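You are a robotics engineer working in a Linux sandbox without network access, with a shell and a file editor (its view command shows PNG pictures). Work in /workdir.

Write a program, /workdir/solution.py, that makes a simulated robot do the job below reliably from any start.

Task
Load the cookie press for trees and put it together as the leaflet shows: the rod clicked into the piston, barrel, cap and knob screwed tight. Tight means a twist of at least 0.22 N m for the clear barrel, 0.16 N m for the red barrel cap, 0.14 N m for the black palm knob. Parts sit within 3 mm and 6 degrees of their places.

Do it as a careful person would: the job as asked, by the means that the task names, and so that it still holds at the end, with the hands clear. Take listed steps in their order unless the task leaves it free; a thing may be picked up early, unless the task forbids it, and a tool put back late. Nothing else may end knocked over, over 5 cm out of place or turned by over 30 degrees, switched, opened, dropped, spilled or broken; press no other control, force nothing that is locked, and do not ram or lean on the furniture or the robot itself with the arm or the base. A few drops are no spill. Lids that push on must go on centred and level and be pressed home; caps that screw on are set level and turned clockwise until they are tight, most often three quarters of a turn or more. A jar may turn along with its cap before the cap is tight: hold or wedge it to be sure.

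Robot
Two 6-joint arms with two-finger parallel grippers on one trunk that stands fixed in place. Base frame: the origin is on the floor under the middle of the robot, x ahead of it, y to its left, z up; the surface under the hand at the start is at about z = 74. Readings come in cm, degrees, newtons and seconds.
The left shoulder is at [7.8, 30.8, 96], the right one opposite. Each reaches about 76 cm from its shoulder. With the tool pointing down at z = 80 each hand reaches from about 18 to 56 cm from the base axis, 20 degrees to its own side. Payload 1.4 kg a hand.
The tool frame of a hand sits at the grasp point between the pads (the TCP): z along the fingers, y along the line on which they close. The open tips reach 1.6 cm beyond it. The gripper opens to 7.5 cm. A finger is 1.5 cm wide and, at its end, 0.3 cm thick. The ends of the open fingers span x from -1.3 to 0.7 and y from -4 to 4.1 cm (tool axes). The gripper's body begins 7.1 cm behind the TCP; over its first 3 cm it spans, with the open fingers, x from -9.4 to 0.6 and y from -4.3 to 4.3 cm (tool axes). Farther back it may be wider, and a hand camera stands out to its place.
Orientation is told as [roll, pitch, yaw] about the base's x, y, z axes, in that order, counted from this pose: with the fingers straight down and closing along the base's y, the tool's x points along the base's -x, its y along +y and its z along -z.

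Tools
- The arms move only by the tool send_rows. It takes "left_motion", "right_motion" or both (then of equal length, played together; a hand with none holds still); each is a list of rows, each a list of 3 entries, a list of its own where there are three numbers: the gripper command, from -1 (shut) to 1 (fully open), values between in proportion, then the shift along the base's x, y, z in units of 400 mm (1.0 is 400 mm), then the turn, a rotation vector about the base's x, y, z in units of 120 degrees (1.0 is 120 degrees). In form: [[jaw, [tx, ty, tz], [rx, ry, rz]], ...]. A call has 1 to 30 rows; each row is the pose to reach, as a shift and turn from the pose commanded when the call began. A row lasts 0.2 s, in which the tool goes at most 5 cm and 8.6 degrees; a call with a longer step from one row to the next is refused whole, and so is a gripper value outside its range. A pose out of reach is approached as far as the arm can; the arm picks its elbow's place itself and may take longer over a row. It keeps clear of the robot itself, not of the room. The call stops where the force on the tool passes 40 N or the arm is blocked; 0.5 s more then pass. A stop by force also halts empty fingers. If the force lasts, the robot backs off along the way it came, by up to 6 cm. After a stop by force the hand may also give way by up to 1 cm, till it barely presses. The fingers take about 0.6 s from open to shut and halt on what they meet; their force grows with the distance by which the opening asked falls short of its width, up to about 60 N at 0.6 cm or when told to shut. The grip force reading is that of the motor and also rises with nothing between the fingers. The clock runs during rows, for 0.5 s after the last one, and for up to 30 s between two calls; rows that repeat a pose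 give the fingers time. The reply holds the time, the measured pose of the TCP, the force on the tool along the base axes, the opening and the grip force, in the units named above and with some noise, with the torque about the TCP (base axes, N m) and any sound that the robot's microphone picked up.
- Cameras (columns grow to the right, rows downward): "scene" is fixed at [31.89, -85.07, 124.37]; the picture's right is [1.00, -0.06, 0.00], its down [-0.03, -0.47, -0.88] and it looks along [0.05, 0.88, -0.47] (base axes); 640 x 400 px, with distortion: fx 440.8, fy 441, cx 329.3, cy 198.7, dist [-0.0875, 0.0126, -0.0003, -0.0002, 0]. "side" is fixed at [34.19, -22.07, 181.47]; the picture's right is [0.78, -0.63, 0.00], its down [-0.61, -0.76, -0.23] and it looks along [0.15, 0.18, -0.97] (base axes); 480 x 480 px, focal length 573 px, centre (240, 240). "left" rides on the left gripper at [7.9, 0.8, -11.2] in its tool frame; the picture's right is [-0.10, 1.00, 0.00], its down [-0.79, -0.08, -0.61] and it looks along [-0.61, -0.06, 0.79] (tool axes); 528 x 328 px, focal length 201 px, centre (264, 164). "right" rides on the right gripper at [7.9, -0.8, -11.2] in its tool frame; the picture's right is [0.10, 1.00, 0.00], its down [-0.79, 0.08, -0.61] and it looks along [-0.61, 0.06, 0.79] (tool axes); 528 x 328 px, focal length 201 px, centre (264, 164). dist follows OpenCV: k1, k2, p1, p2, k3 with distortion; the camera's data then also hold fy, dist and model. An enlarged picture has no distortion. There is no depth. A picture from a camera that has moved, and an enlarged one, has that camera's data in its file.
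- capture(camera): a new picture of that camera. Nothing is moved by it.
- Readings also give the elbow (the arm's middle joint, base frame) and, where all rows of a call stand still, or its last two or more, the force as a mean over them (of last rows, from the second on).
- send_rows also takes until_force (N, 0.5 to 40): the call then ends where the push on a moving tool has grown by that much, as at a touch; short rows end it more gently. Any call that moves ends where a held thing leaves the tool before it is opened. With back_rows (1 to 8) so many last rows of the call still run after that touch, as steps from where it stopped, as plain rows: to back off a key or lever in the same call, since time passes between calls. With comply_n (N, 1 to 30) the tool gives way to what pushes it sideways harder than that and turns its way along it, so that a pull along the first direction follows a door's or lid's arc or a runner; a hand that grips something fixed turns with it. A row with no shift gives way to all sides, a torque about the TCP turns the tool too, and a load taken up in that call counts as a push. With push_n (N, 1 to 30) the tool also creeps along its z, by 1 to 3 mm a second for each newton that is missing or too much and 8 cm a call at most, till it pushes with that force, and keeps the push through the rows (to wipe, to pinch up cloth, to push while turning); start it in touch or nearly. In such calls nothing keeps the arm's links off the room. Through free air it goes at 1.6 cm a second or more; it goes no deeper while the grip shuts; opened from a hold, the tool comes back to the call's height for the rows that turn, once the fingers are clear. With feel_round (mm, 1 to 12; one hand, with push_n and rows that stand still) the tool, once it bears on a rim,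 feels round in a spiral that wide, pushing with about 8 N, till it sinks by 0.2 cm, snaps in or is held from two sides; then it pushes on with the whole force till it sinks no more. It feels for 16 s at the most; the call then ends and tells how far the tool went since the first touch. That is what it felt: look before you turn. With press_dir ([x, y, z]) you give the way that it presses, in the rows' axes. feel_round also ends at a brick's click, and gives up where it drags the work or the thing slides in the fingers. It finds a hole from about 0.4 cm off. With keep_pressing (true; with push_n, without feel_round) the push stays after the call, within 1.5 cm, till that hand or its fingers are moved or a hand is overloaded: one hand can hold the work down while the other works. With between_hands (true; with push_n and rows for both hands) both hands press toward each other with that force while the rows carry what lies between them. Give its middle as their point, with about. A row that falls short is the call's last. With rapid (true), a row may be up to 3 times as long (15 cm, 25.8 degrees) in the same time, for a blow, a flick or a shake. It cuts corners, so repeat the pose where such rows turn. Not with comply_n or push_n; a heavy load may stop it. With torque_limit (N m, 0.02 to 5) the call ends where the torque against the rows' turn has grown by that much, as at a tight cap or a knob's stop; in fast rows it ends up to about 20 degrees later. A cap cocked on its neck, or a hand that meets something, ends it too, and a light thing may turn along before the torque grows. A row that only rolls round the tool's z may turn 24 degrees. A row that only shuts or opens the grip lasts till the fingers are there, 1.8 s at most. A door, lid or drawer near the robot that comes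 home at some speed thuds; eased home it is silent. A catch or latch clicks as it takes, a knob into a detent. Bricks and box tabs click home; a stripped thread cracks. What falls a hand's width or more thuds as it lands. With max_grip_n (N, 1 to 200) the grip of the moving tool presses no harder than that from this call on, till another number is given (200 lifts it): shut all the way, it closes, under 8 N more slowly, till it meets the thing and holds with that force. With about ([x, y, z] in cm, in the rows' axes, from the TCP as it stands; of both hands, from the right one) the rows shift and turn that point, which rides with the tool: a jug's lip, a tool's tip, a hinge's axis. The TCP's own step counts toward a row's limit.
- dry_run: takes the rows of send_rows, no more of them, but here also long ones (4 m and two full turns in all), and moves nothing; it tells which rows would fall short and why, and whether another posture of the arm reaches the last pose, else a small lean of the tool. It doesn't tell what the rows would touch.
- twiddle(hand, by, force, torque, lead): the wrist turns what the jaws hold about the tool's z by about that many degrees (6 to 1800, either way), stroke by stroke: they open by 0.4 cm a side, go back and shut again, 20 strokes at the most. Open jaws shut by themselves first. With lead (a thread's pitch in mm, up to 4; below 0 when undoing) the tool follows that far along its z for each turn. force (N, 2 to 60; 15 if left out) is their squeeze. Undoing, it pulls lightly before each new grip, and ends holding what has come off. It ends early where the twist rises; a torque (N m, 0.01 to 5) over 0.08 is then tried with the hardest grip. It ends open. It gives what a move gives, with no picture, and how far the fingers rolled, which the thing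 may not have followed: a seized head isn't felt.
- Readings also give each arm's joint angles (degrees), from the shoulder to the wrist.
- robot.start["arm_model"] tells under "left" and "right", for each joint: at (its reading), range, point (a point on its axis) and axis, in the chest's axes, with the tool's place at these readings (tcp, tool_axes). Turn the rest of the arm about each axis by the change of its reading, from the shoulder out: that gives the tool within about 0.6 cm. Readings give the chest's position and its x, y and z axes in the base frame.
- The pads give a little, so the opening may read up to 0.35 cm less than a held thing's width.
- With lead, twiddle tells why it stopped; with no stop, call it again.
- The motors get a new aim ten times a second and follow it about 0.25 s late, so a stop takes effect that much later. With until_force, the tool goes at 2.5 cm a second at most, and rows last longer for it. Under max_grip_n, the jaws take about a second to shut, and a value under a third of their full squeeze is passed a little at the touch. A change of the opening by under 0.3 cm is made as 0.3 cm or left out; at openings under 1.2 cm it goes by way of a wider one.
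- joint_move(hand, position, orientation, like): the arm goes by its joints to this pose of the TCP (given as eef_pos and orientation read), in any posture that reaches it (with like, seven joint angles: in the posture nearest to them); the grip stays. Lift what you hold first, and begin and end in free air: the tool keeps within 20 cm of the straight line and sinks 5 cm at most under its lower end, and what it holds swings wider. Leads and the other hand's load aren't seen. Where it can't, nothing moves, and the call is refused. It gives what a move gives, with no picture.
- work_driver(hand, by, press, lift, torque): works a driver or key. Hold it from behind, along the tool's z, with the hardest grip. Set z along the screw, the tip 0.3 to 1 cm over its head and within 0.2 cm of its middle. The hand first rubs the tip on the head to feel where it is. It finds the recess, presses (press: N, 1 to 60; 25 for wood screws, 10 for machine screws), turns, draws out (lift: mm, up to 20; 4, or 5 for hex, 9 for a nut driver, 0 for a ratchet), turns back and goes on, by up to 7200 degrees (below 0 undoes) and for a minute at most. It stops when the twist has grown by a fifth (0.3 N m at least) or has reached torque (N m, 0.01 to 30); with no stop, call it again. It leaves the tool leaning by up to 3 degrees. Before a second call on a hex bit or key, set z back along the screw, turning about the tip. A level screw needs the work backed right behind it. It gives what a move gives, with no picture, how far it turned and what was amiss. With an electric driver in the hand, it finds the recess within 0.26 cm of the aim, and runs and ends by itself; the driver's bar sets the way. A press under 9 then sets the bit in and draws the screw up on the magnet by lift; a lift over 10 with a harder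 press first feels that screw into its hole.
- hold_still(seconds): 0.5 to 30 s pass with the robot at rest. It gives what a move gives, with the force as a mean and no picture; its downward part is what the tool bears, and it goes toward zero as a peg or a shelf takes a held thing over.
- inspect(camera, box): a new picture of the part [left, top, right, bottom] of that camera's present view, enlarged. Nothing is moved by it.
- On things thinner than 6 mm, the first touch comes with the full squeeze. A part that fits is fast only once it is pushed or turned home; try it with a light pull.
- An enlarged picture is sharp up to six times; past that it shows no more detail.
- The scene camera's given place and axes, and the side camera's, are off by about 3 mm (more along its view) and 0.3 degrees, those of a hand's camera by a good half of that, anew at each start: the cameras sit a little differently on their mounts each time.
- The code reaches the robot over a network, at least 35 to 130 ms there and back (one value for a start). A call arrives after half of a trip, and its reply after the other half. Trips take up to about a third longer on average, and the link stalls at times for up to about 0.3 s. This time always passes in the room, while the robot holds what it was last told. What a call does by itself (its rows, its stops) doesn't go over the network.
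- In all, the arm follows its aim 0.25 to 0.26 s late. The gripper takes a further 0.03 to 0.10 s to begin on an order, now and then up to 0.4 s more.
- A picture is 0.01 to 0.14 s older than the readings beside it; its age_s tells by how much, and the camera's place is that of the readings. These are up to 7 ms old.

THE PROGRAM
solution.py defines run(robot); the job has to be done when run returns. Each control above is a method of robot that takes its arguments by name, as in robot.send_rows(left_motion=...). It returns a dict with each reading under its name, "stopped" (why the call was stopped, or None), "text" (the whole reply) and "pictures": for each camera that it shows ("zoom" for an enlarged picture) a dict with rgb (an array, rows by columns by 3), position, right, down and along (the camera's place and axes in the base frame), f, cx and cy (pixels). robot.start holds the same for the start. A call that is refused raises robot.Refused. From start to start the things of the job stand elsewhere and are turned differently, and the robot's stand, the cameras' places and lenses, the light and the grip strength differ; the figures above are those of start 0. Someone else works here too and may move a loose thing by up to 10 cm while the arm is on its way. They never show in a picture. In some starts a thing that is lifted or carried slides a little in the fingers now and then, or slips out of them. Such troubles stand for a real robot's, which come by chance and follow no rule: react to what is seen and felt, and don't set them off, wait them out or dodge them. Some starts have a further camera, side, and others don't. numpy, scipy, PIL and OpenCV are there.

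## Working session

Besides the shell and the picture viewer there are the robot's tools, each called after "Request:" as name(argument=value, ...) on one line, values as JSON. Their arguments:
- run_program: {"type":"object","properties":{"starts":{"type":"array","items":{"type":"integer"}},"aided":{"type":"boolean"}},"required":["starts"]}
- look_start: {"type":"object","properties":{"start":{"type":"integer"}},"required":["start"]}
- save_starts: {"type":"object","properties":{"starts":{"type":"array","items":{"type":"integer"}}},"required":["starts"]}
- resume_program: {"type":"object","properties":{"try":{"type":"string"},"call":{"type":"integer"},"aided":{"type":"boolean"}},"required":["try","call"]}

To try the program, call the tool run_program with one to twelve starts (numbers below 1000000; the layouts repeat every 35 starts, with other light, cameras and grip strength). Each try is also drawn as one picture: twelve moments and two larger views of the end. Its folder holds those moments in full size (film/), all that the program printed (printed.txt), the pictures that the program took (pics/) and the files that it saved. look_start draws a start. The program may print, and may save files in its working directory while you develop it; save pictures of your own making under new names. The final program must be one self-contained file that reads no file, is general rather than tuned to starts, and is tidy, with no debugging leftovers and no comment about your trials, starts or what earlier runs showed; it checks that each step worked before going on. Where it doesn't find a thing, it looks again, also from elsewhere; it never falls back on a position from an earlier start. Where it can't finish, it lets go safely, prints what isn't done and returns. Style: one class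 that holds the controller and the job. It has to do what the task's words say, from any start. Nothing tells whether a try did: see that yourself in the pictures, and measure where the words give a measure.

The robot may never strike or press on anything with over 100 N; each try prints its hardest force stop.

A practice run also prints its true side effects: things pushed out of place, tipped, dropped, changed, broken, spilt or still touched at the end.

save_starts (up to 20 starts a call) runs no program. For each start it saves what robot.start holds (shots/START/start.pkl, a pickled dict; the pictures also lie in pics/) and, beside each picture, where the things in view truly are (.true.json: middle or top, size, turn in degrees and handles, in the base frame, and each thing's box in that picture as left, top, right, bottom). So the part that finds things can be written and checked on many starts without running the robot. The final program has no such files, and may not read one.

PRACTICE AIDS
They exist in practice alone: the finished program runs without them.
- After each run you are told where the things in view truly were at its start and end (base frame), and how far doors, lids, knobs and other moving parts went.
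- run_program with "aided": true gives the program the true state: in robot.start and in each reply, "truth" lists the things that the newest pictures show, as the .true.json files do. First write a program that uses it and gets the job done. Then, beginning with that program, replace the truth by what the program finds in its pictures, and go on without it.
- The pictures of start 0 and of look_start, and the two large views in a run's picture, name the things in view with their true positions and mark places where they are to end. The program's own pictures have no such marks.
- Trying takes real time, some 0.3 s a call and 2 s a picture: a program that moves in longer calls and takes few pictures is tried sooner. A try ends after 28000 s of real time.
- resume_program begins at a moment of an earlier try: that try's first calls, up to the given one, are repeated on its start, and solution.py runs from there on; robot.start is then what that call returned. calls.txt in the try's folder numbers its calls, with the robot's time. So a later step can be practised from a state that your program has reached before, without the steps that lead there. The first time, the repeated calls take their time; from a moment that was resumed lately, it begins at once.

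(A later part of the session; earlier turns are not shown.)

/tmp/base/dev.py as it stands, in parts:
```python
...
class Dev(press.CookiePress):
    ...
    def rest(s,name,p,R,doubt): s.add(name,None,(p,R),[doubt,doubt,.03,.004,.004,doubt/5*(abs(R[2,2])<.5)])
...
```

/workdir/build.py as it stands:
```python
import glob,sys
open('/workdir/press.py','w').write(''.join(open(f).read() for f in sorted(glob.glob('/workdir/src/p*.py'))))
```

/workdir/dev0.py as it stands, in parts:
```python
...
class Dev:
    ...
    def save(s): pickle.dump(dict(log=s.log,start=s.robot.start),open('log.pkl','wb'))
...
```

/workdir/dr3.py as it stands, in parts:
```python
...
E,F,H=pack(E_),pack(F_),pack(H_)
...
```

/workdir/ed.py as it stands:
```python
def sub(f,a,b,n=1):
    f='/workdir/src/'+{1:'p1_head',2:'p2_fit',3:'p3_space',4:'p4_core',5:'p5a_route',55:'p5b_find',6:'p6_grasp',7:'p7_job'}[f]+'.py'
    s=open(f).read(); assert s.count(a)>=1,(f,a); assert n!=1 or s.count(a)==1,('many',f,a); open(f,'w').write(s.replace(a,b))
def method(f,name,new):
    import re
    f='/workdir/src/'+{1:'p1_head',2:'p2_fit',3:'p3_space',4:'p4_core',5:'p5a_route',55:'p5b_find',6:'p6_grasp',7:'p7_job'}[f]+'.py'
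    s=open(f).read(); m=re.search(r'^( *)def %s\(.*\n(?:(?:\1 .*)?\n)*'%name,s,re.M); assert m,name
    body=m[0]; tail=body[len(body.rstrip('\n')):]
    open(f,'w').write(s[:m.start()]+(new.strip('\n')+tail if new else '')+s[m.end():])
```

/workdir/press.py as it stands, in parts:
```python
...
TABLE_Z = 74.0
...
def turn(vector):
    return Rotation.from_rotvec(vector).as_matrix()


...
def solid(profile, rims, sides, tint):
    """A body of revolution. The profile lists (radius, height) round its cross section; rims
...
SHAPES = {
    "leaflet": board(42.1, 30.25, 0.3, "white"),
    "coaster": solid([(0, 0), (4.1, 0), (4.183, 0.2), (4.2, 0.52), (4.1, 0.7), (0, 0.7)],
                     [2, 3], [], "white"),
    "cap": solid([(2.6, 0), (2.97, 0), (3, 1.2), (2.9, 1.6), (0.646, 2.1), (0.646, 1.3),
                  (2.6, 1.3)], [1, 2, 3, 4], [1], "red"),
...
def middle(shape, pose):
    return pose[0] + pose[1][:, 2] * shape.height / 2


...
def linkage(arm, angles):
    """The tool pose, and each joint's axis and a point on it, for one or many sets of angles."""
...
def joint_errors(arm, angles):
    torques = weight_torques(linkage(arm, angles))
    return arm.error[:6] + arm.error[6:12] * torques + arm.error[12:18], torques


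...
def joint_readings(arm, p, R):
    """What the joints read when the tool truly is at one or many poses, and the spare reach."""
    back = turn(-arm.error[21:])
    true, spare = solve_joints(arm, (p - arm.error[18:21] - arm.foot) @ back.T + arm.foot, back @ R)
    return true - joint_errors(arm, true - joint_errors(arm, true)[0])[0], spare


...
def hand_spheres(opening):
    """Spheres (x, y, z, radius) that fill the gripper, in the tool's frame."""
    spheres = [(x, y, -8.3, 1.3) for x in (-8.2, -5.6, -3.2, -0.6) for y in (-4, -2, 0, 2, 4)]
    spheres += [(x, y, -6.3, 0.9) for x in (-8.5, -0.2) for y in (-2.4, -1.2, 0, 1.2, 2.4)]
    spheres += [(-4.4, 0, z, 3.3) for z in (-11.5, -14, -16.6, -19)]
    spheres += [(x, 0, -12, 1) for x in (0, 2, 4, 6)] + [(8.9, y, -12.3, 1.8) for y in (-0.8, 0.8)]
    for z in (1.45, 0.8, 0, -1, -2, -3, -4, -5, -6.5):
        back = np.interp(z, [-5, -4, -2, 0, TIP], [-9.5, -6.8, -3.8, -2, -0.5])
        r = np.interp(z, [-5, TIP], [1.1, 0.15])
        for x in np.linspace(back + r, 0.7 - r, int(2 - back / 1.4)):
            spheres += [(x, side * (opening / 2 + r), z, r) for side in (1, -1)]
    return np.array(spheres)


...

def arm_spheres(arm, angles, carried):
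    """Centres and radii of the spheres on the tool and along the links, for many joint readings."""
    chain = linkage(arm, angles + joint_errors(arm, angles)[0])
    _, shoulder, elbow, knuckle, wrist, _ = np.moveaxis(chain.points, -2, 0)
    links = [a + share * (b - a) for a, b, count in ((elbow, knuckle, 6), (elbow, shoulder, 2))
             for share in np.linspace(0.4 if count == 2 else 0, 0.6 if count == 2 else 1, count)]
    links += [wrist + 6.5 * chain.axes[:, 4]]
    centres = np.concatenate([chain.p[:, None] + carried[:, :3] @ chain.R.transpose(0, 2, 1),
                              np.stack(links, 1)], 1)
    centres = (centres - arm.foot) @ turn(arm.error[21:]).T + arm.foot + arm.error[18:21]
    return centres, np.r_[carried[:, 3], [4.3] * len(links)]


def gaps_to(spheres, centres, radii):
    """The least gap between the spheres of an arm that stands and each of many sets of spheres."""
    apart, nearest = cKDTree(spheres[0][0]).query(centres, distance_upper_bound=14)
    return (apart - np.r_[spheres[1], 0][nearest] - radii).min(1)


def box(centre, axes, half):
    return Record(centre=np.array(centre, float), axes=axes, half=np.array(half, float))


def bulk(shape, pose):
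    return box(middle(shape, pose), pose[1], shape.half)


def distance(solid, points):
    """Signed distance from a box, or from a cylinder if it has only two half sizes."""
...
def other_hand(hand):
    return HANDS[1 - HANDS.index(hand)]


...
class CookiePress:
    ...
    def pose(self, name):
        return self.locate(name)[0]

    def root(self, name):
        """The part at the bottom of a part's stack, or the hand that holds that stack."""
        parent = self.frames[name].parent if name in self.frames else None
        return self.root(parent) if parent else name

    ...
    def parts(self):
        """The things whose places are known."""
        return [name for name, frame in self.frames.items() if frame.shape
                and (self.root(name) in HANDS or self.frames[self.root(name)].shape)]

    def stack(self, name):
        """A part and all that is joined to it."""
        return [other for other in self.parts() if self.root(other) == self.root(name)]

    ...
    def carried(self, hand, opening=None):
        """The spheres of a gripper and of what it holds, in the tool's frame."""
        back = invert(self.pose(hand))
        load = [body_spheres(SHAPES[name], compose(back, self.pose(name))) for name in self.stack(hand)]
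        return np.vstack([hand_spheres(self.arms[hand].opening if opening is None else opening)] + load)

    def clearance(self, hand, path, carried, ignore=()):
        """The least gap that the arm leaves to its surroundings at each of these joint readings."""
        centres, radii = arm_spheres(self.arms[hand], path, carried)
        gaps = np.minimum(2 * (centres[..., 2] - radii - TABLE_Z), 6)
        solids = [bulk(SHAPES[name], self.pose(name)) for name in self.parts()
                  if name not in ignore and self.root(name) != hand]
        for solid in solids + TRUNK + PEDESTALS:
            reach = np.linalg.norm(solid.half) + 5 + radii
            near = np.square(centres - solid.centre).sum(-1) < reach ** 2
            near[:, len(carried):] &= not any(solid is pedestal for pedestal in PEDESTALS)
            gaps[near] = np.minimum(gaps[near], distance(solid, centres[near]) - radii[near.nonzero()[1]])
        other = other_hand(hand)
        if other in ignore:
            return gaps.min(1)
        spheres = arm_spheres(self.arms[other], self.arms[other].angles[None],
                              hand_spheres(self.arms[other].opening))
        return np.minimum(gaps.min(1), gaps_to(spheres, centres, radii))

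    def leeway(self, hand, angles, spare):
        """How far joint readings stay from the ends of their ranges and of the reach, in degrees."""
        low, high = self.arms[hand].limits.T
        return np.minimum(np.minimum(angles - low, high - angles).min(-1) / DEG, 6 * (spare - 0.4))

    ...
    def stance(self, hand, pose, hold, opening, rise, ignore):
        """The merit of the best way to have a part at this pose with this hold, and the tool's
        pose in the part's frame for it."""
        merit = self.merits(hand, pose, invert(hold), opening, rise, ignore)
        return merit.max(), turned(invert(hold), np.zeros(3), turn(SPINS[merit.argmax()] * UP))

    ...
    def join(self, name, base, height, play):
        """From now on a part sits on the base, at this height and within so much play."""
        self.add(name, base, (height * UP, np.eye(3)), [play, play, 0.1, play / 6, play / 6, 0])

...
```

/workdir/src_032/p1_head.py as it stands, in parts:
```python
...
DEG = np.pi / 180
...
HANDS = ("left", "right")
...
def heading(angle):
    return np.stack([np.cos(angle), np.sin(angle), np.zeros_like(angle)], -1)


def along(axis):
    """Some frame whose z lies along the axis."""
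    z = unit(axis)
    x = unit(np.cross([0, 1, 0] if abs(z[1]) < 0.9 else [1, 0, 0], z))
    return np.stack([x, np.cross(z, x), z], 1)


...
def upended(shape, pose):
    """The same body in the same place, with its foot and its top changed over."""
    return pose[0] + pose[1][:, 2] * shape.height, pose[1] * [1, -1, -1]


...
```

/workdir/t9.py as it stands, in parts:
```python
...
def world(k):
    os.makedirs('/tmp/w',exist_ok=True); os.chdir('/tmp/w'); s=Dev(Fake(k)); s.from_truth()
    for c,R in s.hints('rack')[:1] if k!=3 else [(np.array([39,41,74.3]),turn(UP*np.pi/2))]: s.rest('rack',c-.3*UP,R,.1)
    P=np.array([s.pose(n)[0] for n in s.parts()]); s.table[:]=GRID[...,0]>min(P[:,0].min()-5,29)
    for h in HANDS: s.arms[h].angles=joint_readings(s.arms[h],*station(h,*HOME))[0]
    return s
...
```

```bash
cd /workdir; cat > dr4.py <<'E'
from dr3 import *
hs0=hand_spheres(7.5)
cam=(hs0[:,2]<-11.9)&(hs0[:,0]>=0); wrist=(hs0[:,3]>3)
base=hs0[~cam&~wrist]
def model(D,v,detail=False):
    X,Z0,Z1,Y,wx,wr,lr,pr,pz,wx2,wr2,mr=v
    hs=np.vstack([base,[(wx,0,z,wr) for z in (-11.5,-14)],[(wx2,0,z,wr2) for z in (-16.6,-19)]])
    c=D.p[:,None]+hs[:,:3]@D.R.transpose(0,2,1); r=hs[:,3]
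    _,sh,el,kn,w,_=np.moveaxis(D.J,1,0)
    links=np.stack([kn+t*(w-kn) for t in (0,.5,1)]+[w+6.5*D.ax[:,4]],1)
    c=np.concatenate([c,links],1); r=np.r_[r,[lr]*3,mr]
    solids=[box([0,0,(Z0+Z1)/2],np.eye(3),[X,Y,(Z1-Z0)/2])]+[box([6,y,pz],np.eye(3),[pr,7]) for y in (-30,30)]+[box([0,0,90],np.eye(3),[3,3,70])]
    G=np.stack([distance(b,c)-r for b in solids],1)
    return (G,hs) if detail else G.min((1,2))
def res(v): return np.r_[model(E,v[:-1])-v[-1],np.minimum(model(F,v[:-1])-v[-1],0),np.maximum(model(H,v[:-1])-v[-1],0),(v-v0)*.02]
v0=np.array([16,77,89.5,43,-4.4,2.5,3.5,4,96,-4.4,2.5,3.5,1.0])
best_=None
for k in range(6):
    f=least_squares(res,v0+np.random.default_rng(k).normal(size=len(v0))*(k>0),loss='soft_l1',f_scale=.2,diff_step=1e-3,max_nfev=40)
    print(k,round(f.cost,2),f.x)
    if best_ is None or f.cost<best_.cost: best_=f
v=best_.x; e=model(E,v[:-1])-v[-1]; print(np.percentile(e,[0,5,25,50,75,95,100])); print('free viol',np.sort(model(F,v[:-1])-v[-1])[:14]); print('hit viol',np.sort(model(H,v[:-1])-v[-1])[-14:])
G,hs=model(E,v[:-1],True)
import collections
T=collections.defaultdict(list)
for k in range(len(e)):
    b,j=np.unravel_index(G[k].argmin(),G[k].shape); T[(b,tuple(hs[j,:3].round(0)) if j<len(hs) else j-len(hs))].append(round(e[k],1))
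for k,w in sorted(T.items(),key=lambda kv:-len(kv[1]))[:22]: print(k[0],np.array(k[1]),len(w),np.array(sorted(w))[::max(1,len(w)//7)])
E
python dr4.py
```

```text
0 15.94 [20.59 76.25 89.53 47.18  8.34  1.17  2.7  10.41 96.74 -4.25  1.86  2.12 -3.98]
1 44.47 [ 21.63  76.49  91.11  48.06 101.18   3.55   2.48  14.95 120.99  10.7    1.2    3.11  -5.  ]
2 33.25 [ 19.87  76.74  89.74  46.51   9.52   0.25   2.51  14.01 123.66  20.3   -2.85   3.6   -3.37]
3 35.75 [ 19.98  78.2   89.53  46.43  -5.05   2.11   2.04   8.96 100.49   9.78   1.07   1.6   -3.39]
4 16.54 [20.6  77.42 89.54 47.18  8.37  1.14  2.99 10.38 96.76  2.26 -4.23 -0.4  -3.96]
5 38.48 [ 20.32  78.22  89.09  46.8   -4.32   2.31   2.68   9.37 101.25  18.18  -0.47  -4.02  -3.59]
[-2.11 -0.89 -0.14  0.1   0.4   0.75  3.19]
free viol [-1.45 -1.28 -1.22 -1.18 -1.14 -0.98 -0.98 -0.78 -0.72 -0.69 -0.68 -0.67 -0.67 -0.59]
hit viol [0.12 0.15 0.15 0.21 0.46 0.51 0.52 0.56 0.6  0.61 0.81 1.09 1.57 3.47]
0 [  8.   0. -14.] 20 [-1.5 -1.1 -0.5 -0.2 -0.1  0.2  0.4  0.6  0.8  0.9]
0 [  8.   0. -12.] 16 [-0.9 -0.1  0.   0.2  0.4  0.5  0.6  0.7]
0 [-0. -5. -6.] 14 [-0.1  0.1  0.3  0.4  0.5  0.5  0.5]
0 [-8.  5. -6.] 11 [-0.   0.2  0.2  0.3  0.4  0.4  0.5  0.5  0.5  0.6  0.6]
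0 [-0. -5. -5.] 10 [-0.   0.1  0.1  0.1  0.2  0.3  0.4  0.5  0.5  0.5]
0 [-0.  5. -6.] 10 [0.1 0.1 0.4 0.4 0.4 0.4 0.4 0.4 0.5 0.5]
0 [-1. -4. -8.] 9 [-1.  -0.3 -0.1 -0.1 -0.1 -0.   0.   0.1  0.3]
0 2 8 [-0.7 -0.1 -0.1  0.3  0.3  0.6  0.9  1.3]
0 [-8. -5. -6.] 7 [0.2 0.3 0.3 0.4 0.4 0.4 0.4]
0 [-1.  4. -8.] 7 [-0.9 -0.4 -0.4 -0.2 -0.2  0.2  0.9]
0 [-8. -4. -8.] 7 [-1.2 -0.3 -0.1 -0.  -0.   0.2  0.2]
0 [ 0. -4. -1.] 6 [-0.5 -0.2 -0.2 -0.1 -0.  -0. ]
0 [-8.  4. -8.] 6 [-0.2 -0.2 -0.1 -0.1  0.1  0.1]
2 [  8.   0. -12.] 5 [-2.1  0.2  0.3  2.9  3.2]
2 [  8.   0. -14.] 4 [-1.3 -0.3  0.   0.5]
0 [-0.  5. -4.] 4 [-0.4  0.1  0.1  0.3]
0 [-3.  4. -2.] 4 [-0.1 -0.1 -0.   0.2]
0 [ 0. -4.  0.] 3 [-0.4 -0.3 -0.1]
0 [ 1. -4.  1.] 3 [-0.1 -0.   0.3]
0 [ 0.  4. -2.] 3 [-0.4  0.1  0.2]
0 [ -4.   0. -19.] 2 [0. 0.]
0 [0. 4. 0.] 2 [-0.3 -0.3]
```

```bash
cd /workdir; cat > dr4.py <<'E'
from dr3 import *
hs0=hand_spheres(7.5)
cam=(hs0[:,2]<-11.9)&(hs0[:,0]>=0); wrist=(hs0[:,3]>3)
base=hs0[~cam&~wrist]; finger=np.arange(len(base))>=30
names='X Z0 Z1 Y wx wr lr pr pz mr cx cz cr fo bo'.split()
def model(D,v,detail=False):
    X,Z0,Z1,Y,wx,wr,lr,pr,pz,mr,cx,cz,cr,fo,bo=v
    b=base.copy(); b[:,3]+=np.where(finger,fo,bo)
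    hs=np.vstack([b,[(wx,0,z,wr) for z in (-11.5,-14,-16.6,-19)],[(cx,0,cz,cr)]])
    c=D.p[:,None]+hs[:,:3]@D.R.transpose(0,2,1); r=hs[:,3]
    _,sh,el,kn,w,_=np.moveaxis(D.J,1,0)
    links=np.stack([kn+t*(w-kn) for t in (0,.5,1)]+[w+6.5*D.ax[:,4]],1)
    c=np.concatenate([c,links],1); r=np.r_[r,[lr]*3,mr]
    solids=[box([0,0,(Z0+Z1)/2],np.eye(3),[X,Y,(Z1-Z0)/2])]+[box([6,y,pz],np.eye(3),[pr,7]) for y in (-30,30)]+[box([0,0,90],np.eye(3),[3,3,70])]
    G=np.stack([distance(b,c)-r for b in solids],1)
    return (G,hs) if detail else G.min((1,2))
def res(v): return np.r_[model(E,v),np.minimum(model(F,v),0),np.maximum(model(H,v),0),(v-v0)*.05]
v0=np.array([16,77,89.5,43,-4.4,2.5,3.5,5,96,3.5,8,-12,1,1,1.])
best_=None
for k in range(5):
    f=least_squares(res,v0+.5*np.random.default_rng(k).normal(size=len(v0))*(k>0),loss='cauchy',f_scale=.3,diff_step=1e-3,max_nfev=40)
    print(k,round(f.cost,2),f.x)
    if best_ is None or f.cost<best_.cost: best_=f
v=best_.x; print(dict(zip(names,v.round(1).tolist()))); e=model(E,v); print(np.percentile(e,[0,5,25,50,75,95,100])); print('free viol',np.sort(model(F,v))[:14]); print('hit viol',np.sort(model(H,v))[-14:])
G,hs=model(E,v,True)
for k in np.argsort(-abs(e))[:22]:
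    b,j=np.unravel_index(G[k].argmin(),G[k].shape); print('%.1f'%e[k],b,hs[j,:3].round(0) if j<len(hs) else j-len(hs),E.p[k].round(0),E.R[k][:,2],E.R[k][:,0],E.side[k])
E
python dr4.py
```

```text
0 11.17 [ 19.92  76.08  88.6   46.67  -4.33  -1.03  -0.49   9.06  96.91  -2.52   9.74 -10.82  -2.62  -3.26  -3.68]
1 10.78 [ 19.98  76.54  88.41  46.68  -4.21  -0.76  -1.37   9.45  95.7   -1.78   8.9  -11.22  -2.02  -3.28  -4.07]
2 20.09 [ 19.5   77.03  88.67  46.25  -4.6   -0.82  -0.58   5.   183.6   -5.55   8.15 -11.95  -1.4   -2.9   -3.18]
3 11.02 [ 20.57  76.02  89.01  47.27  -3.41  -1.2   -1.08  10.24  94.89  -1.78   8.82 -11.26  -2.56  -3.87  -4.56]
4 16.62 [  19.5    76.67   88.26   46.27   -4.44   -0.54 -137.73   13.05  117.63   -2.05    8.36  -11.68   -1.34   -2.85  -56.06]
{'X': 20.0, 'Z0': 76.5, 'Z1': 88.4, 'Y': 46.7, 'wx': -4.2, 'wr': -0.8, 'lr': -1.4, 'pr': 9.4, 'pz': 95.7, 'mr': -1.8, 'cx': 8.9, 'cz': -11.2, 'cr': -2.0, 'fo': -3.3, 'bo': -4.1}
[-1.73 -0.51 -0.11  0.15  0.34  0.92  2.98]
free viol [-1.49 -0.84 -0.79 -0.77 -0.71 -0.59 -0.59 -0.53 -0.52 -0.51 -0.47 -0.47 -0.46 -0.45]
hit viol [0.18 0.24 0.25 0.31 0.36 0.51 0.52 0.64 0.73 0.82 1.05 1.07 1.83 4.3 ]
3.0 2 [  9.   0. -11.] [ 14.  16. 100.] [-0.04 -0.73 -0.68] [-0.73  0.49 -0.48] 1
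2.8 2 [  9.   0. -11.] [17. 40. 95.] [ 0.51 -0.1  -0.86] [-0.43 -0.89 -0.14] 1
-1.7 2 [  9.   0. -11.] [17. 21. 91.] [ 0.4  -0.33 -0.86] [-0.18  0.89 -0.43] 1
1.6 0 [ -4.   0. -17.] [30. -9. 76.] [ 0.78 -0.2  -0.6 ] [-0.63 -0.34 -0.7 ] 1
1.3 0 [ -4.   0. -17.] [31. -4. 75.] [ 0.75 -0.04 -0.65] [-0.51  0.59 -0.62] 1
1.2 2 [-0. -5. -6.] [18. 33. 92.] [ 0.06  0.12 -0.99] [-0.73  0.68  0.04] 1
1.1 0 [  9.   0. -11.] [ 28. -41.  78.] [ 0.29 -0.43 -0.85] [-0.62  0.6  -0.51] -1
1.0 0 [  9.   0. -11.] [ 25. -40.  85.] [ 0.36 -0.91 -0.21] [-0.27  0.12 -0.96] -1
1.0 0 [-0.  5. -3.] [23. 44. 84.] [ 0.79 -0.02 -0.62] [-0.19 -0.96 -0.22] 1
1.0 1 [-8.  5. -6.] [ 22. -36.  97.] [ 0.16 -0.61 -0.78] [ 0.33 -0.71  0.62] -1
1.0 0 [  9.   0. -11.] [17. -3. 87.] [-0.27  0.83 -0.48] [-0.64 -0.53 -0.56] -1
0.9 0 [  9.   0. -11.] [25. 35. 76.] [ 0.21  0.24 -0.95] [-0.44 -0.84 -0.31] 1
0.9 0 [ -4.   0. -14.] [30.  6. 77.] [ 0.85  0.1  -0.51] [-0.47 -0.26 -0.84] 1
-0.9 2 [  9.   0. -11.] [24. 30. 89.] [ 0.43  0.26 -0.86] [-0.79  0.57 -0.22] 1
-0.8 0 [  9.   0. -11.] [26. 28. 76.] [ 0.46  0.21 -0.86] [-0.44  0.9  -0.01] 1
0.8 1 [-0.  5. -5.] [ 11. -38.  95.] [ 0.04  0.07 -1.  ] [-0.91  0.41 -0.01] -1
0.8 0 [  9.   0. -11.] [32. -9. 80.] [ 0.73 -0.51 -0.45] [-0.58 -0.81 -0.03] 1
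0.8 0 [  9.   0. -11.] [29. 25. 76.] [ 0.3  -0.03 -0.95] [-0.82 -0.53 -0.24] 1
0.7 0 [ -4.   0. -17.] [30. 13. 82.] [ 0.84  0.5  -0.2 ] [-0.47  0.48 -0.74] -1
0.7 0 [1. 4. 1.] [ 20. -39.  87.] [ 0.23  0.38 -0.89] [-0.58 -0.68 -0.44] -1
-0.7 0 [-0. -5. -6.] [24. 25. 77.] [ 0.52  0.1  -0.85] [-0.21  0.98 -0.01] 1
0.7 0 [-0. -5. -5.] [ 24. -33.  87.] [ 0.38  0.68 -0.63] [-0.62  0.69  0.38] -1
```

```bash
cd /workdir; sed -i 's/^def res(v).*/def res(v): return np.r_[model(E,v),np.minimum(model(F,v),0),np.maximum(model(H,v),0),(v-v0)*.05,np.minimum(v[[13,14]]+.3,0)*3]/; s/range(5)/range(4)/; s/\[:22\]/[:10]/' dr4.py; python dr4.py; grep -n "TRUNK" src/*.py | cut -c1-150
```

```text
0 12.7 [ 18.69  77.05  87.43  45.45  -4.29   0.12   0.64   7.73  97.13  -0.53   9.86 -10.82  -1.47  -2.05  -2.47]
1 12.14 [ 19.09  77.45  87.72  45.8   -4.24  -0.18   0.21   8.15  95.2   -0.94   9.45 -10.97  -1.55  -2.43  -2.86]
2 20.76 [ 19.47  77.07  88.64  46.22  -4.61  -0.79  -0.57   5.   187.19 -20.24   8.16 -11.94  -1.38  -2.86  -3.16]
3 11.74 [ 20.12  76.42  88.86  46.82  -4.32  -1.29  -0.68   9.09  96.72  -1.78   8.93 -11.43  -2.29  -3.46  -3.75]
{'X': 20.1, 'Z0': 76.4, 'Z1': 88.9, 'Y': 46.8, 'wx': -4.3, 'wr': -1.3, 'lr': -0.7, 'pr': 9.1, 'pz': 96.7, 'mr': -1.8, 'cx': 8.9, 'cz': -11.4, 'cr': -2.3, 'fo': -3.5, 'bo': -3.8}
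[-1.13 -0.5  -0.09  0.13  0.34  1.07  2.36]
free viol [-1.37 -0.85 -0.65 -0.65 -0.6  -0.58 -0.55 -0.54 -0.54 -0.53 -0.51 -0.48 -0.46 -0.4 ]
hit viol [0.35 0.36 0.43 0.45 0.51 0.55 0.66 0.69 0.72 0.9  1.35 1.6  2.37 3.95]
2.4 2 [  9.   0. -11.] [ 14.  16. 100.] [-0.04 -0.73 -0.68] [-0.73  0.49 -0.48] 1
2.2 2 [  9.   0. -11.] [17. 40. 95.] [ 0.51 -0.1  -0.86] [-0.43 -0.89 -0.14] 1
1.7 2 [-0. -5. -6.] [18. 33. 92.] [ 0.06  0.12 -0.99] [-0.73  0.68  0.04] 1
1.5 1 [-8.  5. -6.] [ 22. -36.  97.] [ 0.16 -0.61 -0.78] [ 0.33 -0.71  0.62] -1
1.4 1 [-0.  5. -5.] [ 11. -38.  95.] [ 0.04  0.07 -1.  ] [-0.91  0.41 -0.01] -1
1.3 0 2 [30.  6. 77.] [ 0.85  0.1  -0.51] [-0.47 -0.26 -0.84] 1
1.2 0 2 [30. -9. 76.] [ 0.78 -0.2  -0.6 ] [-0.63 -0.34 -0.7 ] 1
1.2 0 [  9.   0. -11.] [ 28. -41.  78.] [ 0.29 -0.43 -0.85] [-0.62  0.6  -0.51] -1
1.1 2 [  9.   0. -11.] [21. 24. 87.] [ 0.   -0.32 -0.95] [-0.95 -0.3   0.1 ] 1
-1.1 2 [  9.   0. -11.] [17. 21. 91.] [ 0.4  -0.33 -0.86] [-0.18  0.89 -0.43] 1
src/p3_space.py:68:TRUNK = [box([0, 0, 83.2], np.eye(3), [16, 43, 6.3]), box([0, 0, 90], np.eye(3), [7, 7, 70])]
src/p3_space.py:70:TRUNK_BLOCK = slab((0, -13.5, 13.5, -40, 40), (89.5, -13.5, 13.5, -40, 40))
src/p4_core.py:151:        covered = pierced(TRUNK_BLOCK, points, eye)
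src/p5a_route.py:16:        for solid in solids + TRUNK + PEDESTALS:
src/p5b_find.py:7:                       for name in self.parts() if name not in ignore] + [distance(TRUNK[0], points)], 0)
```

```bash
cd /workdir; cat > dr5.py <<'E'
from dr3 import *
hs0=hand_spheres(7.5)
cam=(hs0[:,2]<-11.9)&(hs0[:,0]>=0); wrist=(hs0[:,3]>3)
base=hs0[~cam&~wrist]; finger=np.arange(len(base))>=30
names='X Z0 Z1 Y wx wr lr pr pz mr cx cz cr'.split()
def model(D,v,detail=False):
    X,Z0,Z1,Y,wx,wr,lr,pr,pz,mr,cx,cz,cr=v
    hs=np.vstack([base,[(wx,0,z,wr) for z in (-11.5,-14,-16.6,-19)],[(cx,0,cz,cr)],[(x,0,-12,.5) for x in (0,2,4,6)]])
    c=D.p[:,None]+hs[:,:3]@D.R.transpose(0,2,1); r=hs[:,3]
    _,sh,el,kn,w,_=np.moveaxis(D.J,1,0)
    links=np.stack([kn+t*(w-kn) for t in (0,.5,1)]+[w+6.5*D.ax[:,4]],1)
    c=np.concatenate([c,links],1); r=np.r_[r,[lr]*3,mr]
    solids=[box([0,0,(Z0+Z1)/2],np.eye(3),[X,Y,(Z1-Z0)/2])]+[box([6,y,pz],np.eye(3),[pr,9]) for y in (-30,30)]+[box([0,0,90],np.eye(3),[3,3,70])]
    G=np.stack([distance(b,c)-r for b in solids],1)
    return (G,hs) if detail else G.min((1,2))
def res(v): return np.r_[model(E,v),np.minimum(model(F,v),0),np.maximum(model(H,v),0),(v-v0)*.05]
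v0=np.array([16.7,79.5,85.5,43.5,-4.4,2.5,3,6,94,2.5,8.9,-11.3,1.3])
best_=None
for k in range(4):
    f=least_squares(res,v0+.3*np.random.default_rng(k).normal(size=len(v0))*(k>0),loss='cauchy',f_scale=.3,diff_step=1e-3,max_nfev=40)
    print(k,round(f.cost,2),f.x)
    if best_ is None or f.cost<best_.cost: best_=f
v=best_.x; print(dict(zip(names,v.round(1).tolist()))); e=model(E,v); print(np.percentile(e,[0,5,25,50,75,95,100])); print('free viol',np.sort(model(F,v))[:14]); print('hit viol',np.sort(model(H,v))[-14:])
G,hs=model(E,v,True)
for k in np.argsort(-abs(e))[:12]:
    b,j=np.unravel_index(G[k].argmin(),G[k].shape); print('%.1f'%e[k],b,hs[j,:3].round(0) if j<len(hs) else j-len(hs),E.p[k].round(0),E.R[k][:,2],E.R[k][:,0],E.side[k])
E
python dr5.py
```

```text
0 15.16 [ 16.62  79.61  85.73  43.32  -4.59   2.11   2.64   5.52  92.16   0.74   9.66 -11.17   0.57]
1 15.18 [ 16.63  79.63  85.72  43.32  -4.58   2.17   2.68   5.67  91.     0.97   9.49 -11.26   0.68]
2 15.16 [ 16.65  79.65  85.64  43.32  -4.57   2.22   2.69   5.7   90.86   1.47   9.45 -11.18   0.72]
3 15.89 [ 16.65  79.63  85.64  43.32  -4.87   2.42 -99.21   5.33  95.24   1.46   9.53 -11.09   0.62]
{'X': 16.6, 'Z0': 79.7, 'Z1': 85.6, 'Y': 43.3, 'wx': -4.6, 'wr': 2.2, 'lr': 2.7, 'pr': 5.7, 'pz': 90.9, 'mr': 1.5, 'cx': 9.5, 'cz': -11.2, 'cr': 0.7}
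[-3.3  -0.49 -0.12  0.17  0.39  1.26  2.79]
free viol [-3.4  -3.3  -3.22 -3.15 -2.97 -2.78 -2.14 -2.14 -1.81 -1.74 -1.65 -1.55 -1.3  -1.17]
hit viol [0.14 0.14 0.15 0.38 0.4  0.44 0.62 0.65 0.83 1.11 1.29 1.53 2.3  4.22]
-3.3 3 2 [13.  8. 93.] [ 0.47  0.76 -0.46] [ 0.87 -0.49  0.09] -1
2.8 2 [  9.   0. -11.] [ 14.  16. 100.] [-0.04 -0.73 -0.68] [-0.73  0.49 -0.48] 1
2.8 2 [  9.   0. -11.] [17. 40. 95.] [ 0.51 -0.1  -0.86] [-0.43 -0.89 -0.14] 1
1.7 0 [  9.   0. -11.] [ 25. -40.  85.] [ 0.36 -0.91 -0.21] [-0.27  0.12 -0.96] -1
1.7 2 [-0. -5. -6.] [18. 33. 92.] [ 0.06  0.12 -0.99] [-0.73  0.68  0.04] 1
1.5 0 [  6.   0. -12.] [31. -4. 75.] [ 0.75 -0.04 -0.65] [-0.51  0.59 -0.62] 1
1.4 1 [-8.  5. -6.] [ 22. -36.  97.] [ 0.16 -0.61 -0.78] [ 0.33 -0.71  0.62] -1
1.4 0 [  9.   0. -11.] [ 28. -41.  78.] [ 0.29 -0.43 -0.85] [-0.62  0.6  -0.51] -1
1.3 1 [-0.  5. -5.] [ 11. -38.  95.] [ 0.04  0.07 -1.  ] [-0.91  0.41 -0.01] -1
1.3 0 [  9.   0. -11.] [25. 35. 76.] [ 0.21  0.24 -0.95] [-0.44 -0.84 -0.31] 1
1.3 0 [  9.   0. -11.] [30. -6. 76.] [ 0.7  -0.16 -0.69] [-0.43  0.68 -0.59] 1
1.3 2 [  9.   0. -11.] [21. 24. 87.] [ 0.   -0.32 -0.95] [-0.95 -0.3   0.1 ] 1
```

```bash
cd /workdir; python - <<'E'
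from ed import *
sub(3,'''TRUNK = [box([0, 0, 83.2], np.eye(3), [16, 43, 6.3]), box([0, 0, 90], np.eye(3), [7, 7, 70])]
PEDESTALS = [box([6, y, 96], np.eye(3), [6.5, 7]) for y in (-30, 30)]''','''TRUNK = [box([0, 0, 82.7], np.eye(3), [17, 43.7, 3.5]), box([0, 0, 90], np.eye(3), [7, 7, 70])]
PEDESTALS = [box([6, y, 94], np.eye(3), [6.5, 9]) for y in (-30, 30)]''')
sub(3,'''[(x, 0, -12, 1) for x in (0, 2, 4, 6)] + [(8.9, y, -12.3, 1.8) for y in (-0.8, 0.8)]''','''[(x, 0, -12, 1) for x in (0, 2, 4, 6)] + [(8.9, y, -11.9, 1.6) for y in (-0.6, 0.6)]''')
method(3,'arm_spheres','''
def read_spheres(arm, angles, carried):
    """Centres and radii of the spheres on the tool and along the links, for many joint readings,
    as the robot believes them to be."""
    chain = linkage(arm, angles)
    _, shoulder, elbow, knuckle, wrist, _ = np.moveaxis(chain.points, -2, 0)
    links = [elbow + share * (knuckle - elbow) for share in np.linspace(0, 1, 6)]
    links += [elbow + share * (shoulder - elbow) for share in (0.4, 0.6)] + [wrist + 6.5 * chain.axes[:, 4]]
    centres = np.concatenate([chain.p[:, None] + carried[:, :3] @ chain.R.transpose(0, 2, 1),
                              np.stack(links, 1)], 1)
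    return centres, np.r_[carried[:, 3], [4.3] * len(links)]


def arm_spheres(arm, angles, carried):
    """The same spheres where they truly are."""
    centres, radii = read_spheres(arm, angles + joint_errors(arm, angles)[0], carried)
    return (centres - arm.foot) @ turn(arm.error[21:]).T + arm.foot + arm.error[18:21], radii
''')
sub(3,'''TRUNK = [box''','''def least_gaps(solid, centres, radii):
    """The least gap, up to 5 cm, between a solid and each of many sets of spheres."""
    near = np.square(centres - solid.centre).sum(-1) < (np.linalg.norm(solid.half) + 5 + radii) ** 2
    gaps = np.full(near.shape, 5.0)
    gaps[near] = distance(solid, centres[near]) - radii[near.nonzero()[1]]
    return gaps.min(1)


# The robot keeps its hands out of these parts of itself.
TRUNK = [box''')
method(5,'clearance','''
    def clearance(self, hand, path, carried, ignore=()):
        """The least gap that the arm leaves to its surroundings at each of these joint readings."""
        arm, other = self.arms[hand], self.arms[other_hand(hand)]
        (centres, radii), believed = arm_spheres(arm, path, carried), read_spheres(arm, path, carried)[0]
        gaps = [2 * (centres[..., 2] - radii - TABLE_Z).min(1)]
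        gaps += [least_gaps(bulk(SHAPES[name], self.pose(name)), centres, radii) for name in self.parts()
                 if name not in ignore and self.root(name) != hand]
        gaps += [least_gaps(solid, believed, radii) for solid in TRUNK]
        gaps += [least_gaps(solid, believed[:, :len(carried)], carried[:, 3]) for solid in PEDESTALS]
        if other_hand(hand) not in ignore:
            gaps.append(gaps_to(arm_spheres(other, other.angles[None], hand_spheres(other.opening)), centres, radii))
        return np.min(gaps, 0)
''')
E
python build.py; time python t9.py "[22,24,27,28,30,12]"
```

```text
22 4s [29. -3.] r240/45^9(11.8) r240/45^9(11.8) r68/68^0(7.9)
24 4s [35. -7.] r240/60^12(12.2) r240/52^9(12.0) r75/75^0(8.2)
27 4s [29.  4.] r240/52^7(12.1) l240/45^9(11.8) l68/68^0(7.8)
28 11s [31. -3.] barrel:VIAl l240/60^7(12.3) r240/45^7(11.9) r68/68^0(7.7)
30 4s [32. -5.] l240/52^9(11.9) r240/52^7(12.1) r68/68^0(7.9)
12 11s [29.  1.] BARREL:NONE[70.  1.] r240/52^7(12.0) r240/52^7(12.0) l68/68^0(7.9)
real	0m39.051s
user	0m38.954s
sys	0m0.060s
```

```bash
cd /workdir; cat > t20.py <<'E'
from t9 import *
s=world(12); a=s.arms['right']; print({k:getattr(a,k) for k in ('foot','shoulder','upper','fore','drop','tcp')}); print(a.limits.T/DEG)
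for tilt in (0,15,30,45,55,65,75,85):
    out=[]
    for spin in (0,90,180):
        r=np.arange(40,80,.5); P=a.foot*[1,1,0]+np.c_[r,0*r,0*r+76.6]
        R=turn([0,-tilt*DEG,0])@turn(UP*spin*DEG)@TOOL_DOWN
        ang,sp=joint_readings(a,P,np.tile(R,(len(r),1,1))); ok=s.leeway('right',ang,sp)>3
        out.append(r[ok].max() if ok.any() else None)
    print(tilt,R[:,2],out)
for n in s.parts(): print(n,middle(SHAPES[n],s.pose(n)),s.pose(n)[1][:,2])
print([ (t['name'],t['centre'],t.get('size'),t['yaw']) for t in s.robot.start['truth'] if 'leaf' in t['name']])
import glob
B=[]
for k in range(35):
    w=world(k)
    if 'barrel' in w.parts():
        c=middle(SHAPES['barrel'],w.pose('barrel')); B.append(min(np.hypot(*(c-w.arms[h].foot)[:2]) for h in HANDS))
print(np.sort(B).round())
E
python t20.py
```

```text
{'foot': array([  6.  , -29.99,  96.  ]), 'shoulder': np.float64(1.9990247622278223), 'upper': np.float64(26.398390102428593), 'fore': np.float64(25.220874290951937), 'drop': np.float64(7.398785903245967), 'tcp': array([ 4.41,  0.  , 16.63])}
[[-147.99  -87.98  -11.79  -74.24  -88.   -118.  ]
 [ 173.01  118.02  161.21  101.76   88.    118.  ]]
0 [ 0.  0. -1.] [np.float64(48.0), np.float64(52.0), None]
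15 [ 0.26  0.   -0.97] [np.float64(54.0), np.float64(58.5), None]
30 [ 0.5   0.   -0.87] [np.float64(60.5), np.float64(64.5), None]
45 [ 0.71  0.   -0.71] [np.float64(66.5), np.float64(69.0), None]
55 [ 0.82  0.   -0.57] [np.float64(69.5), np.float64(71.5), None]
65 [ 0.91  0.   -0.42] [np.float64(72.0), np.float64(73.0), None]
75 [ 0.97  0.   -0.26] [np.float64(73.5), np.float64(74.0), None]
85 [ 1.    0.   -0.09] [np.float64(74.5), np.float64(73.0), None]
ring [41.6 -1.7 75.3] [0. 0. 1.]
disc [63.6  15.6  76.35] [0. 0. 1.]
dough [64.2 28.1 77.8] [0. 0. 1.]
piston [ 58.8 -14.3  75.1] [0. 0. 1.]
collar [ 40.8 -27.1  75.2] [0. 0. 1.]
barrel [70.6 -4.3 76.6] [ 0.14 -0.99  0.  ]
rod [ 44.5 -26.2  80.1] [0. 0. 1.]
cap [ 27.1  -32.4   75.05] [0. 0. 1.]
knob [ 29.8  -11.7   75.45] [0. 0. 1.]
heart [57.6   9.5  76.35] [0. 0. 1.]
star [69.7  21.6  76.35] [0. 0. 1.]
holder [ 44.5 -26.2  75.5] [0. 0. 1.]
rack [63.6 15.6 74.3] [0. 0. 1.]
[]
[27. 27. 31. 32. 33. 34. 36. 36. 39. 40. 40. 40. 41. 41. 42. 42. 43. 44. 44. 46. 46. 47. 47. 49. 49. 50. 51. 51. 52. 53. 53. 53. 56. 62. 70.]
```

View /workdir/shots/12/pics/000_scene.png

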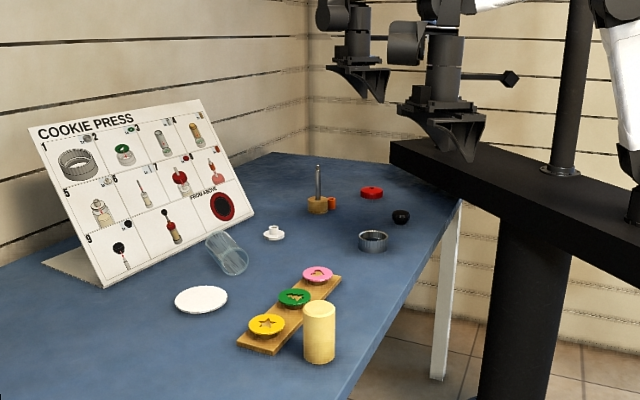

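```bash
cd /workdir; python - <<'E'
from PIL import Image
i=Image.open('/workdir/runs/038_start28/film.png'); i.crop((0,600,1280,1000)).save('/workdir/v/m.png')
E
cat > t21.py <<'E'
from t9 import *
s=world(28); site=np.array([29.1,-1.1,74]); s.rest('ring',site,np.eye(3),.1); s.join('disc','ring',1.2,.05)
ax=heading(-100*DEG); s.rest('barrel',np.array([63.7,11.2,76.6])-5*ax,along(ax),.1)
fit=FITS['barrel']
for hand in HANDS:
  for hold in fit.spare:
    print(hand,hold[1][:,2],[round(s.stance(hand,e,hold,7.05,5,['barrel'])[0],1) for e in (s.pose('barrel'),upended(SHAPES['barrel'],s.pose('barrel')))])
E
python t21.py | grep -v "inf), np.float64(-inf"; grep -n '"leaflet"' src/p1_head.py; sed -n '/^SHAPES/,/^}/p' src/p1_head.py
```

```text
left [-0.94  0.   -0.34] [np.float64(-inf), np.float64(-0.2)]
left [ 0.71  0.   -0.71] [np.float64(-inf), np.float64(-0.1)]
left [ 0.87  0.   -0.5 ] [np.float64(-1.7), np.float64(0.3)]
left [-1.  0. -0.] [np.float64(-inf), np.float64(0.6)]
left [-0.87  0.    0.5 ] [np.float64(0.3), np.float64(-1.7)]
left [-0.71  0.    0.71] [np.float64(-0.1), np.float64(-inf)]
right [ 0.71  0.   -0.71] [np.float64(-1.0), np.float64(-inf)]
right [-0.71  0.    0.71] [np.float64(-inf), np.float64(-1.0)]
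159:    "leaflet": board(42.1, 30.25, 0.3, "white"),
SHAPES = {
    "leaflet": board(42.1, 30.25, 0.3, "white"),
    "coaster": solid([(0, 0), (4.1, 0), (4.183, 0.2), (4.2, 0.52), (4.1, 0.7), (0, 0.7)],
                     [2, 3], [], "white"),
    "cap": solid([(2.6, 0), (2.97, 0), (3, 1.2), (2.9, 1.6), (0.646, 2.1), (0.646, 1.3),
                  (2.6, 1.3)], [1, 2, 3, 4], [1], "red"),
    "disc": solid(DISC, [2, 3], [], "green"),
    "star": solid(DISC, [2, 3], [], "yellow"),
    "heart": solid(DISC, [2, 3], [], "pink"),
    "rack": board(25, 6, 0.6, "wood"),
    "dough": solid([(0, 0), (1.85, 0), (2.1, 0.25), (2.1, 7.35), (1.85, 7.6), (0, 7.6)],
                   [1, 2, 3, 4], [2], "tan"),
    "holder": solid([(0, 0), (2.4, 0), (2.4, 3), (0.7, 3), (0.7, 0.6), (0, 0.6)],
                    [1, 2], [1], "wood"),
    "piston": solid([(0, 0), (2.15, 0), (2.23, 0.14), (2.23, 0.74), (2.15, 0.8), (1, 0.8),
                     (1, 2.2), (0.75, 2.2), (0.622, 2.08), (0.622, 0.8), (0, 0.8)],
                    [2, 3, 6, 8], [2, 5], "white"),
    "collar": solid([(0.635, 0), (1.105, 0), (1.105, 2.4), (0.75, 2.4), (0.635, 2.3)],
                    [1, 2, 4], [1], "orange"),
    "knob": solid([(0, 0), (1.174, 0), (1.993, 1.32), (2.062, 1.98), (1.797, 2.617), (0, 2.9)],
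                  [1, 2, 4], [1, 2, 3], "black"),
    "ring": solid([(2.126, 0), (2.9, 0), (2.9, 1.2), (2.97, 1.2), (2.97, 2.6), (2.7, 2.6),
                   (2.6, 2.45), (2.6, 1.2), (2.126, 1.2)], [4, 5, 8], [], "steel"),
    "barrel": solid([(2.35, 0), (2.57, 0), (2.57, 10), (2.35, 10)], [1, 2], [1], "clear"),
    "rod": solid([(0, 0), (0.6, 0), (0.6, 9.85), (0.395, 9.85), (0.395, 10.9), (0.3, 11), (0, 11)],
                 [1, 2, 4], [1, 3], "steel"),
}
```

View /workdir/v/m.png

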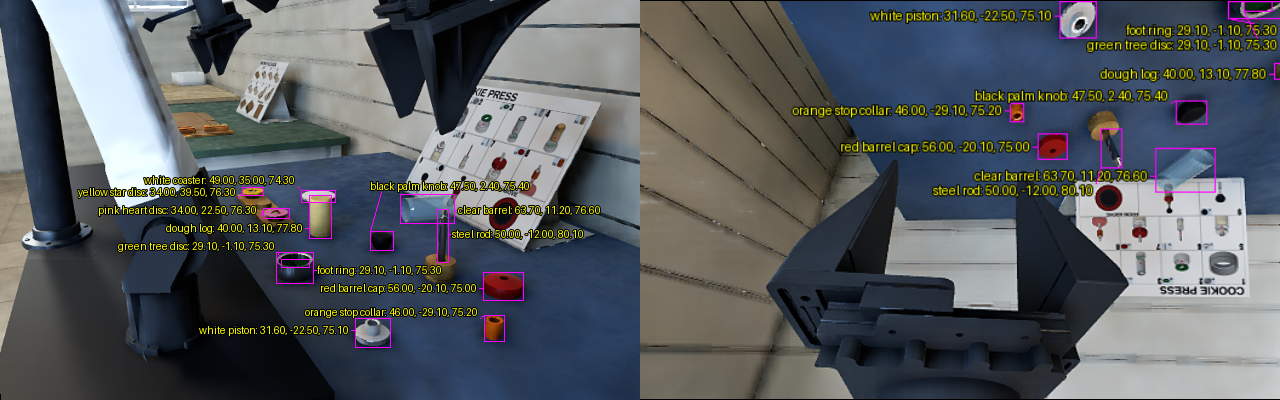

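```bash
cd /workdir; cat sv.py | head -40; sed -n '/^def rests/,/^$/p' src/p2_fit.py src/p1_head.py; sed -n '/^def sightings/,/^def /p' src/p2_fit.py
```

```text
from dev import *
import glob
class Replay:
    """serves the survey pictures; zooms are cut from the 3x tiles"""
    Refused=RuntimeError
    def __init__(s,k):
        s.d=pickle.load(open(glob.glob('/workdir/runs/02[45]_start%d/survey.pkl'%k)[0],'rb')); s.start=dict(s.d['start'],truth=list(s.d['truth'].values())); s.v=None
    def goto(s,i):
        s.v=s.d['views'][i]; s.pics=[dict(p,rgb=cv2.imdecode(p['rgb'],1)) for p in s.v['pics']]; return s.v
    def capture(s,camera): return {'pictures':{camera:s.pics[0]}}
    def inspect(s,camera,box):
        b=s.pics[0]; k=b.get('dist',[0])[0]; c=np.array([b['cx'],b['cy']]); q=(np.array(box,float).reshape(2,2)-c)/b['f']; q=q*(1-k*(q*q).sum(1,keepdims=True))
        f=min(s.pics[1]['f'],640/(q[1,0]-q[0,0]),400/(q[1,1]-q[0,1])); size=np.round((q[1]-q[0])*f).astype(int); cc=-q[0]*f
        def warp(p,im,**k):
            r=f/p['f']; return cv2.warpAffine(im,np.array([[r,0,cc[0]-.5-r*(p['cx']-.5)],[0,r,cc[1]-.5-r*(p['cy']-.5)]]),tuple(int(x) for x in size),**k)
        out=warp(b,as_view(b).rgb)
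        for p in s.pics[1:]:
            m=warp(p,np.ones(p['rgb'].shape[:2],np.float32))>.999
            if m.any(): out[m]=warp(p,p['rgb'])[m]
        return {'pictures':{'zoom':dict(rgb=out,f=f,cx=cc[0],cy=cc[1],**{n:b[n] for n in('position','right','down','along')})}}
class O(Dev):
    overlays=False
    def rating(s,view,name,guess):
        r=super().rating(view,name,guess); f=s.last_fit; T=s.robot.truth.get(name)
        s.log('   rate',name,'f%.0f'%view.f,guess[0],'ax',guess[1][:,2],guess[2],'%.2f'%r,'' if f is None else 'sup %.2f sur %.0f m%.1f sh%.1f'%(f.support,f.surprise,f.match,f.share),'err %.1f'%np.linalg.norm(guess[0]-T['centre']) if T else ''); return r
if __name__=='__main__':
  for k in eval(sys.argv[1]):
    os.makedirs('/tmp/o%d'%k,exist_ok=True); os.chdir('/tmp/o%d'%k); rp=Replay(k); s=O(rp); t=time.time(); out=[]; ims=[]
    for i in eval(sys.argv[2]) if len(sys.argv)>2 else (0,1,2,4,5):
        v=rp.goto(i); s.note(v['reading']); c=v['camera']; s.log('VIEW',i,c)
        s.scan(c); bad=[]
        for n in SHAPES:
            if n not in s.parts(): bad.append('-'+n); continue
            T=s.robot.truth.get(n)
            if T and n!='leaflet':
                e=np.linalg.norm(middle(SHAPES[n],s.pose(n))-T['centre'])
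                if e>(2.2 if i==0 else 1.3): bad.append('%s!%.0f'%(n,e))
        out.append(' '.join(bad))
        v=s.snap(c); im=v.rgb.copy()
        for n in s.parts():
def rests(name, fallen):
    """The ways in which a thing may rest: the height of its middle, and how it is turned."""
    shape = SHAPES[name]
    if name == "leaflet":
        return [(13.3, turn(yaw * DEG * UP) @ turn([60 * DEG, 0, 0])) for yaw in range(-170, -9, 5)]
    if name in ("disc", "star", "heart"):
        return [(height, np.eye(3)) for height in (2.35, 0.15)[:1 + fallen]]
    if name == "rack" or name == "rod" and not fallen:
        return []
    ways = [(shape.height / 2, np.eye(3))]
    if name in ("barrel", "dough") or fallen and name in ("rod", "collar"):
        step = 6 if name == "rod" else 15
        ways += [(shape.radius, along(heading(yaw * DEG))) for yaw in range(0, 180, step)]
    return ways

def sightings(view, shape, ways, usable):
    """The places of its middle and the turns at which a picture may show the thing, best first."""
    found, chosen = [], []
    cells = (GRID[::2, ::2] if shape.flat else GRID).reshape(-1, 3)
    for height, R in ways:
        centres = cells[framed(view, cells + height * UP, 0)] + height * UP
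        merit = likeness(view, shape, centres, R)
        best = np.argsort(-merit)[:min(1500 // len(ways), (merit > 0.9).sum())]
        found += [(merit[k], centres[k], R) for k in best[usable(centres[best])]]
    for _, centre, R in sorted(found, key=lambda sighting: -sighting[0]):
        sight = centre - view.pose[0]
        if all(np.linalg.norm(np.cross(sight, unit(other - view.pose[0]))) > 2.5
               or abs(R[:, 2] @ turns[:, 2]) < 0.8 for other, turns in chosen):
            chosen.append((centre, R))
        if len(chosen) == 10:
            break
    return chosen


def grazed(centres, radius, points, eye):
```

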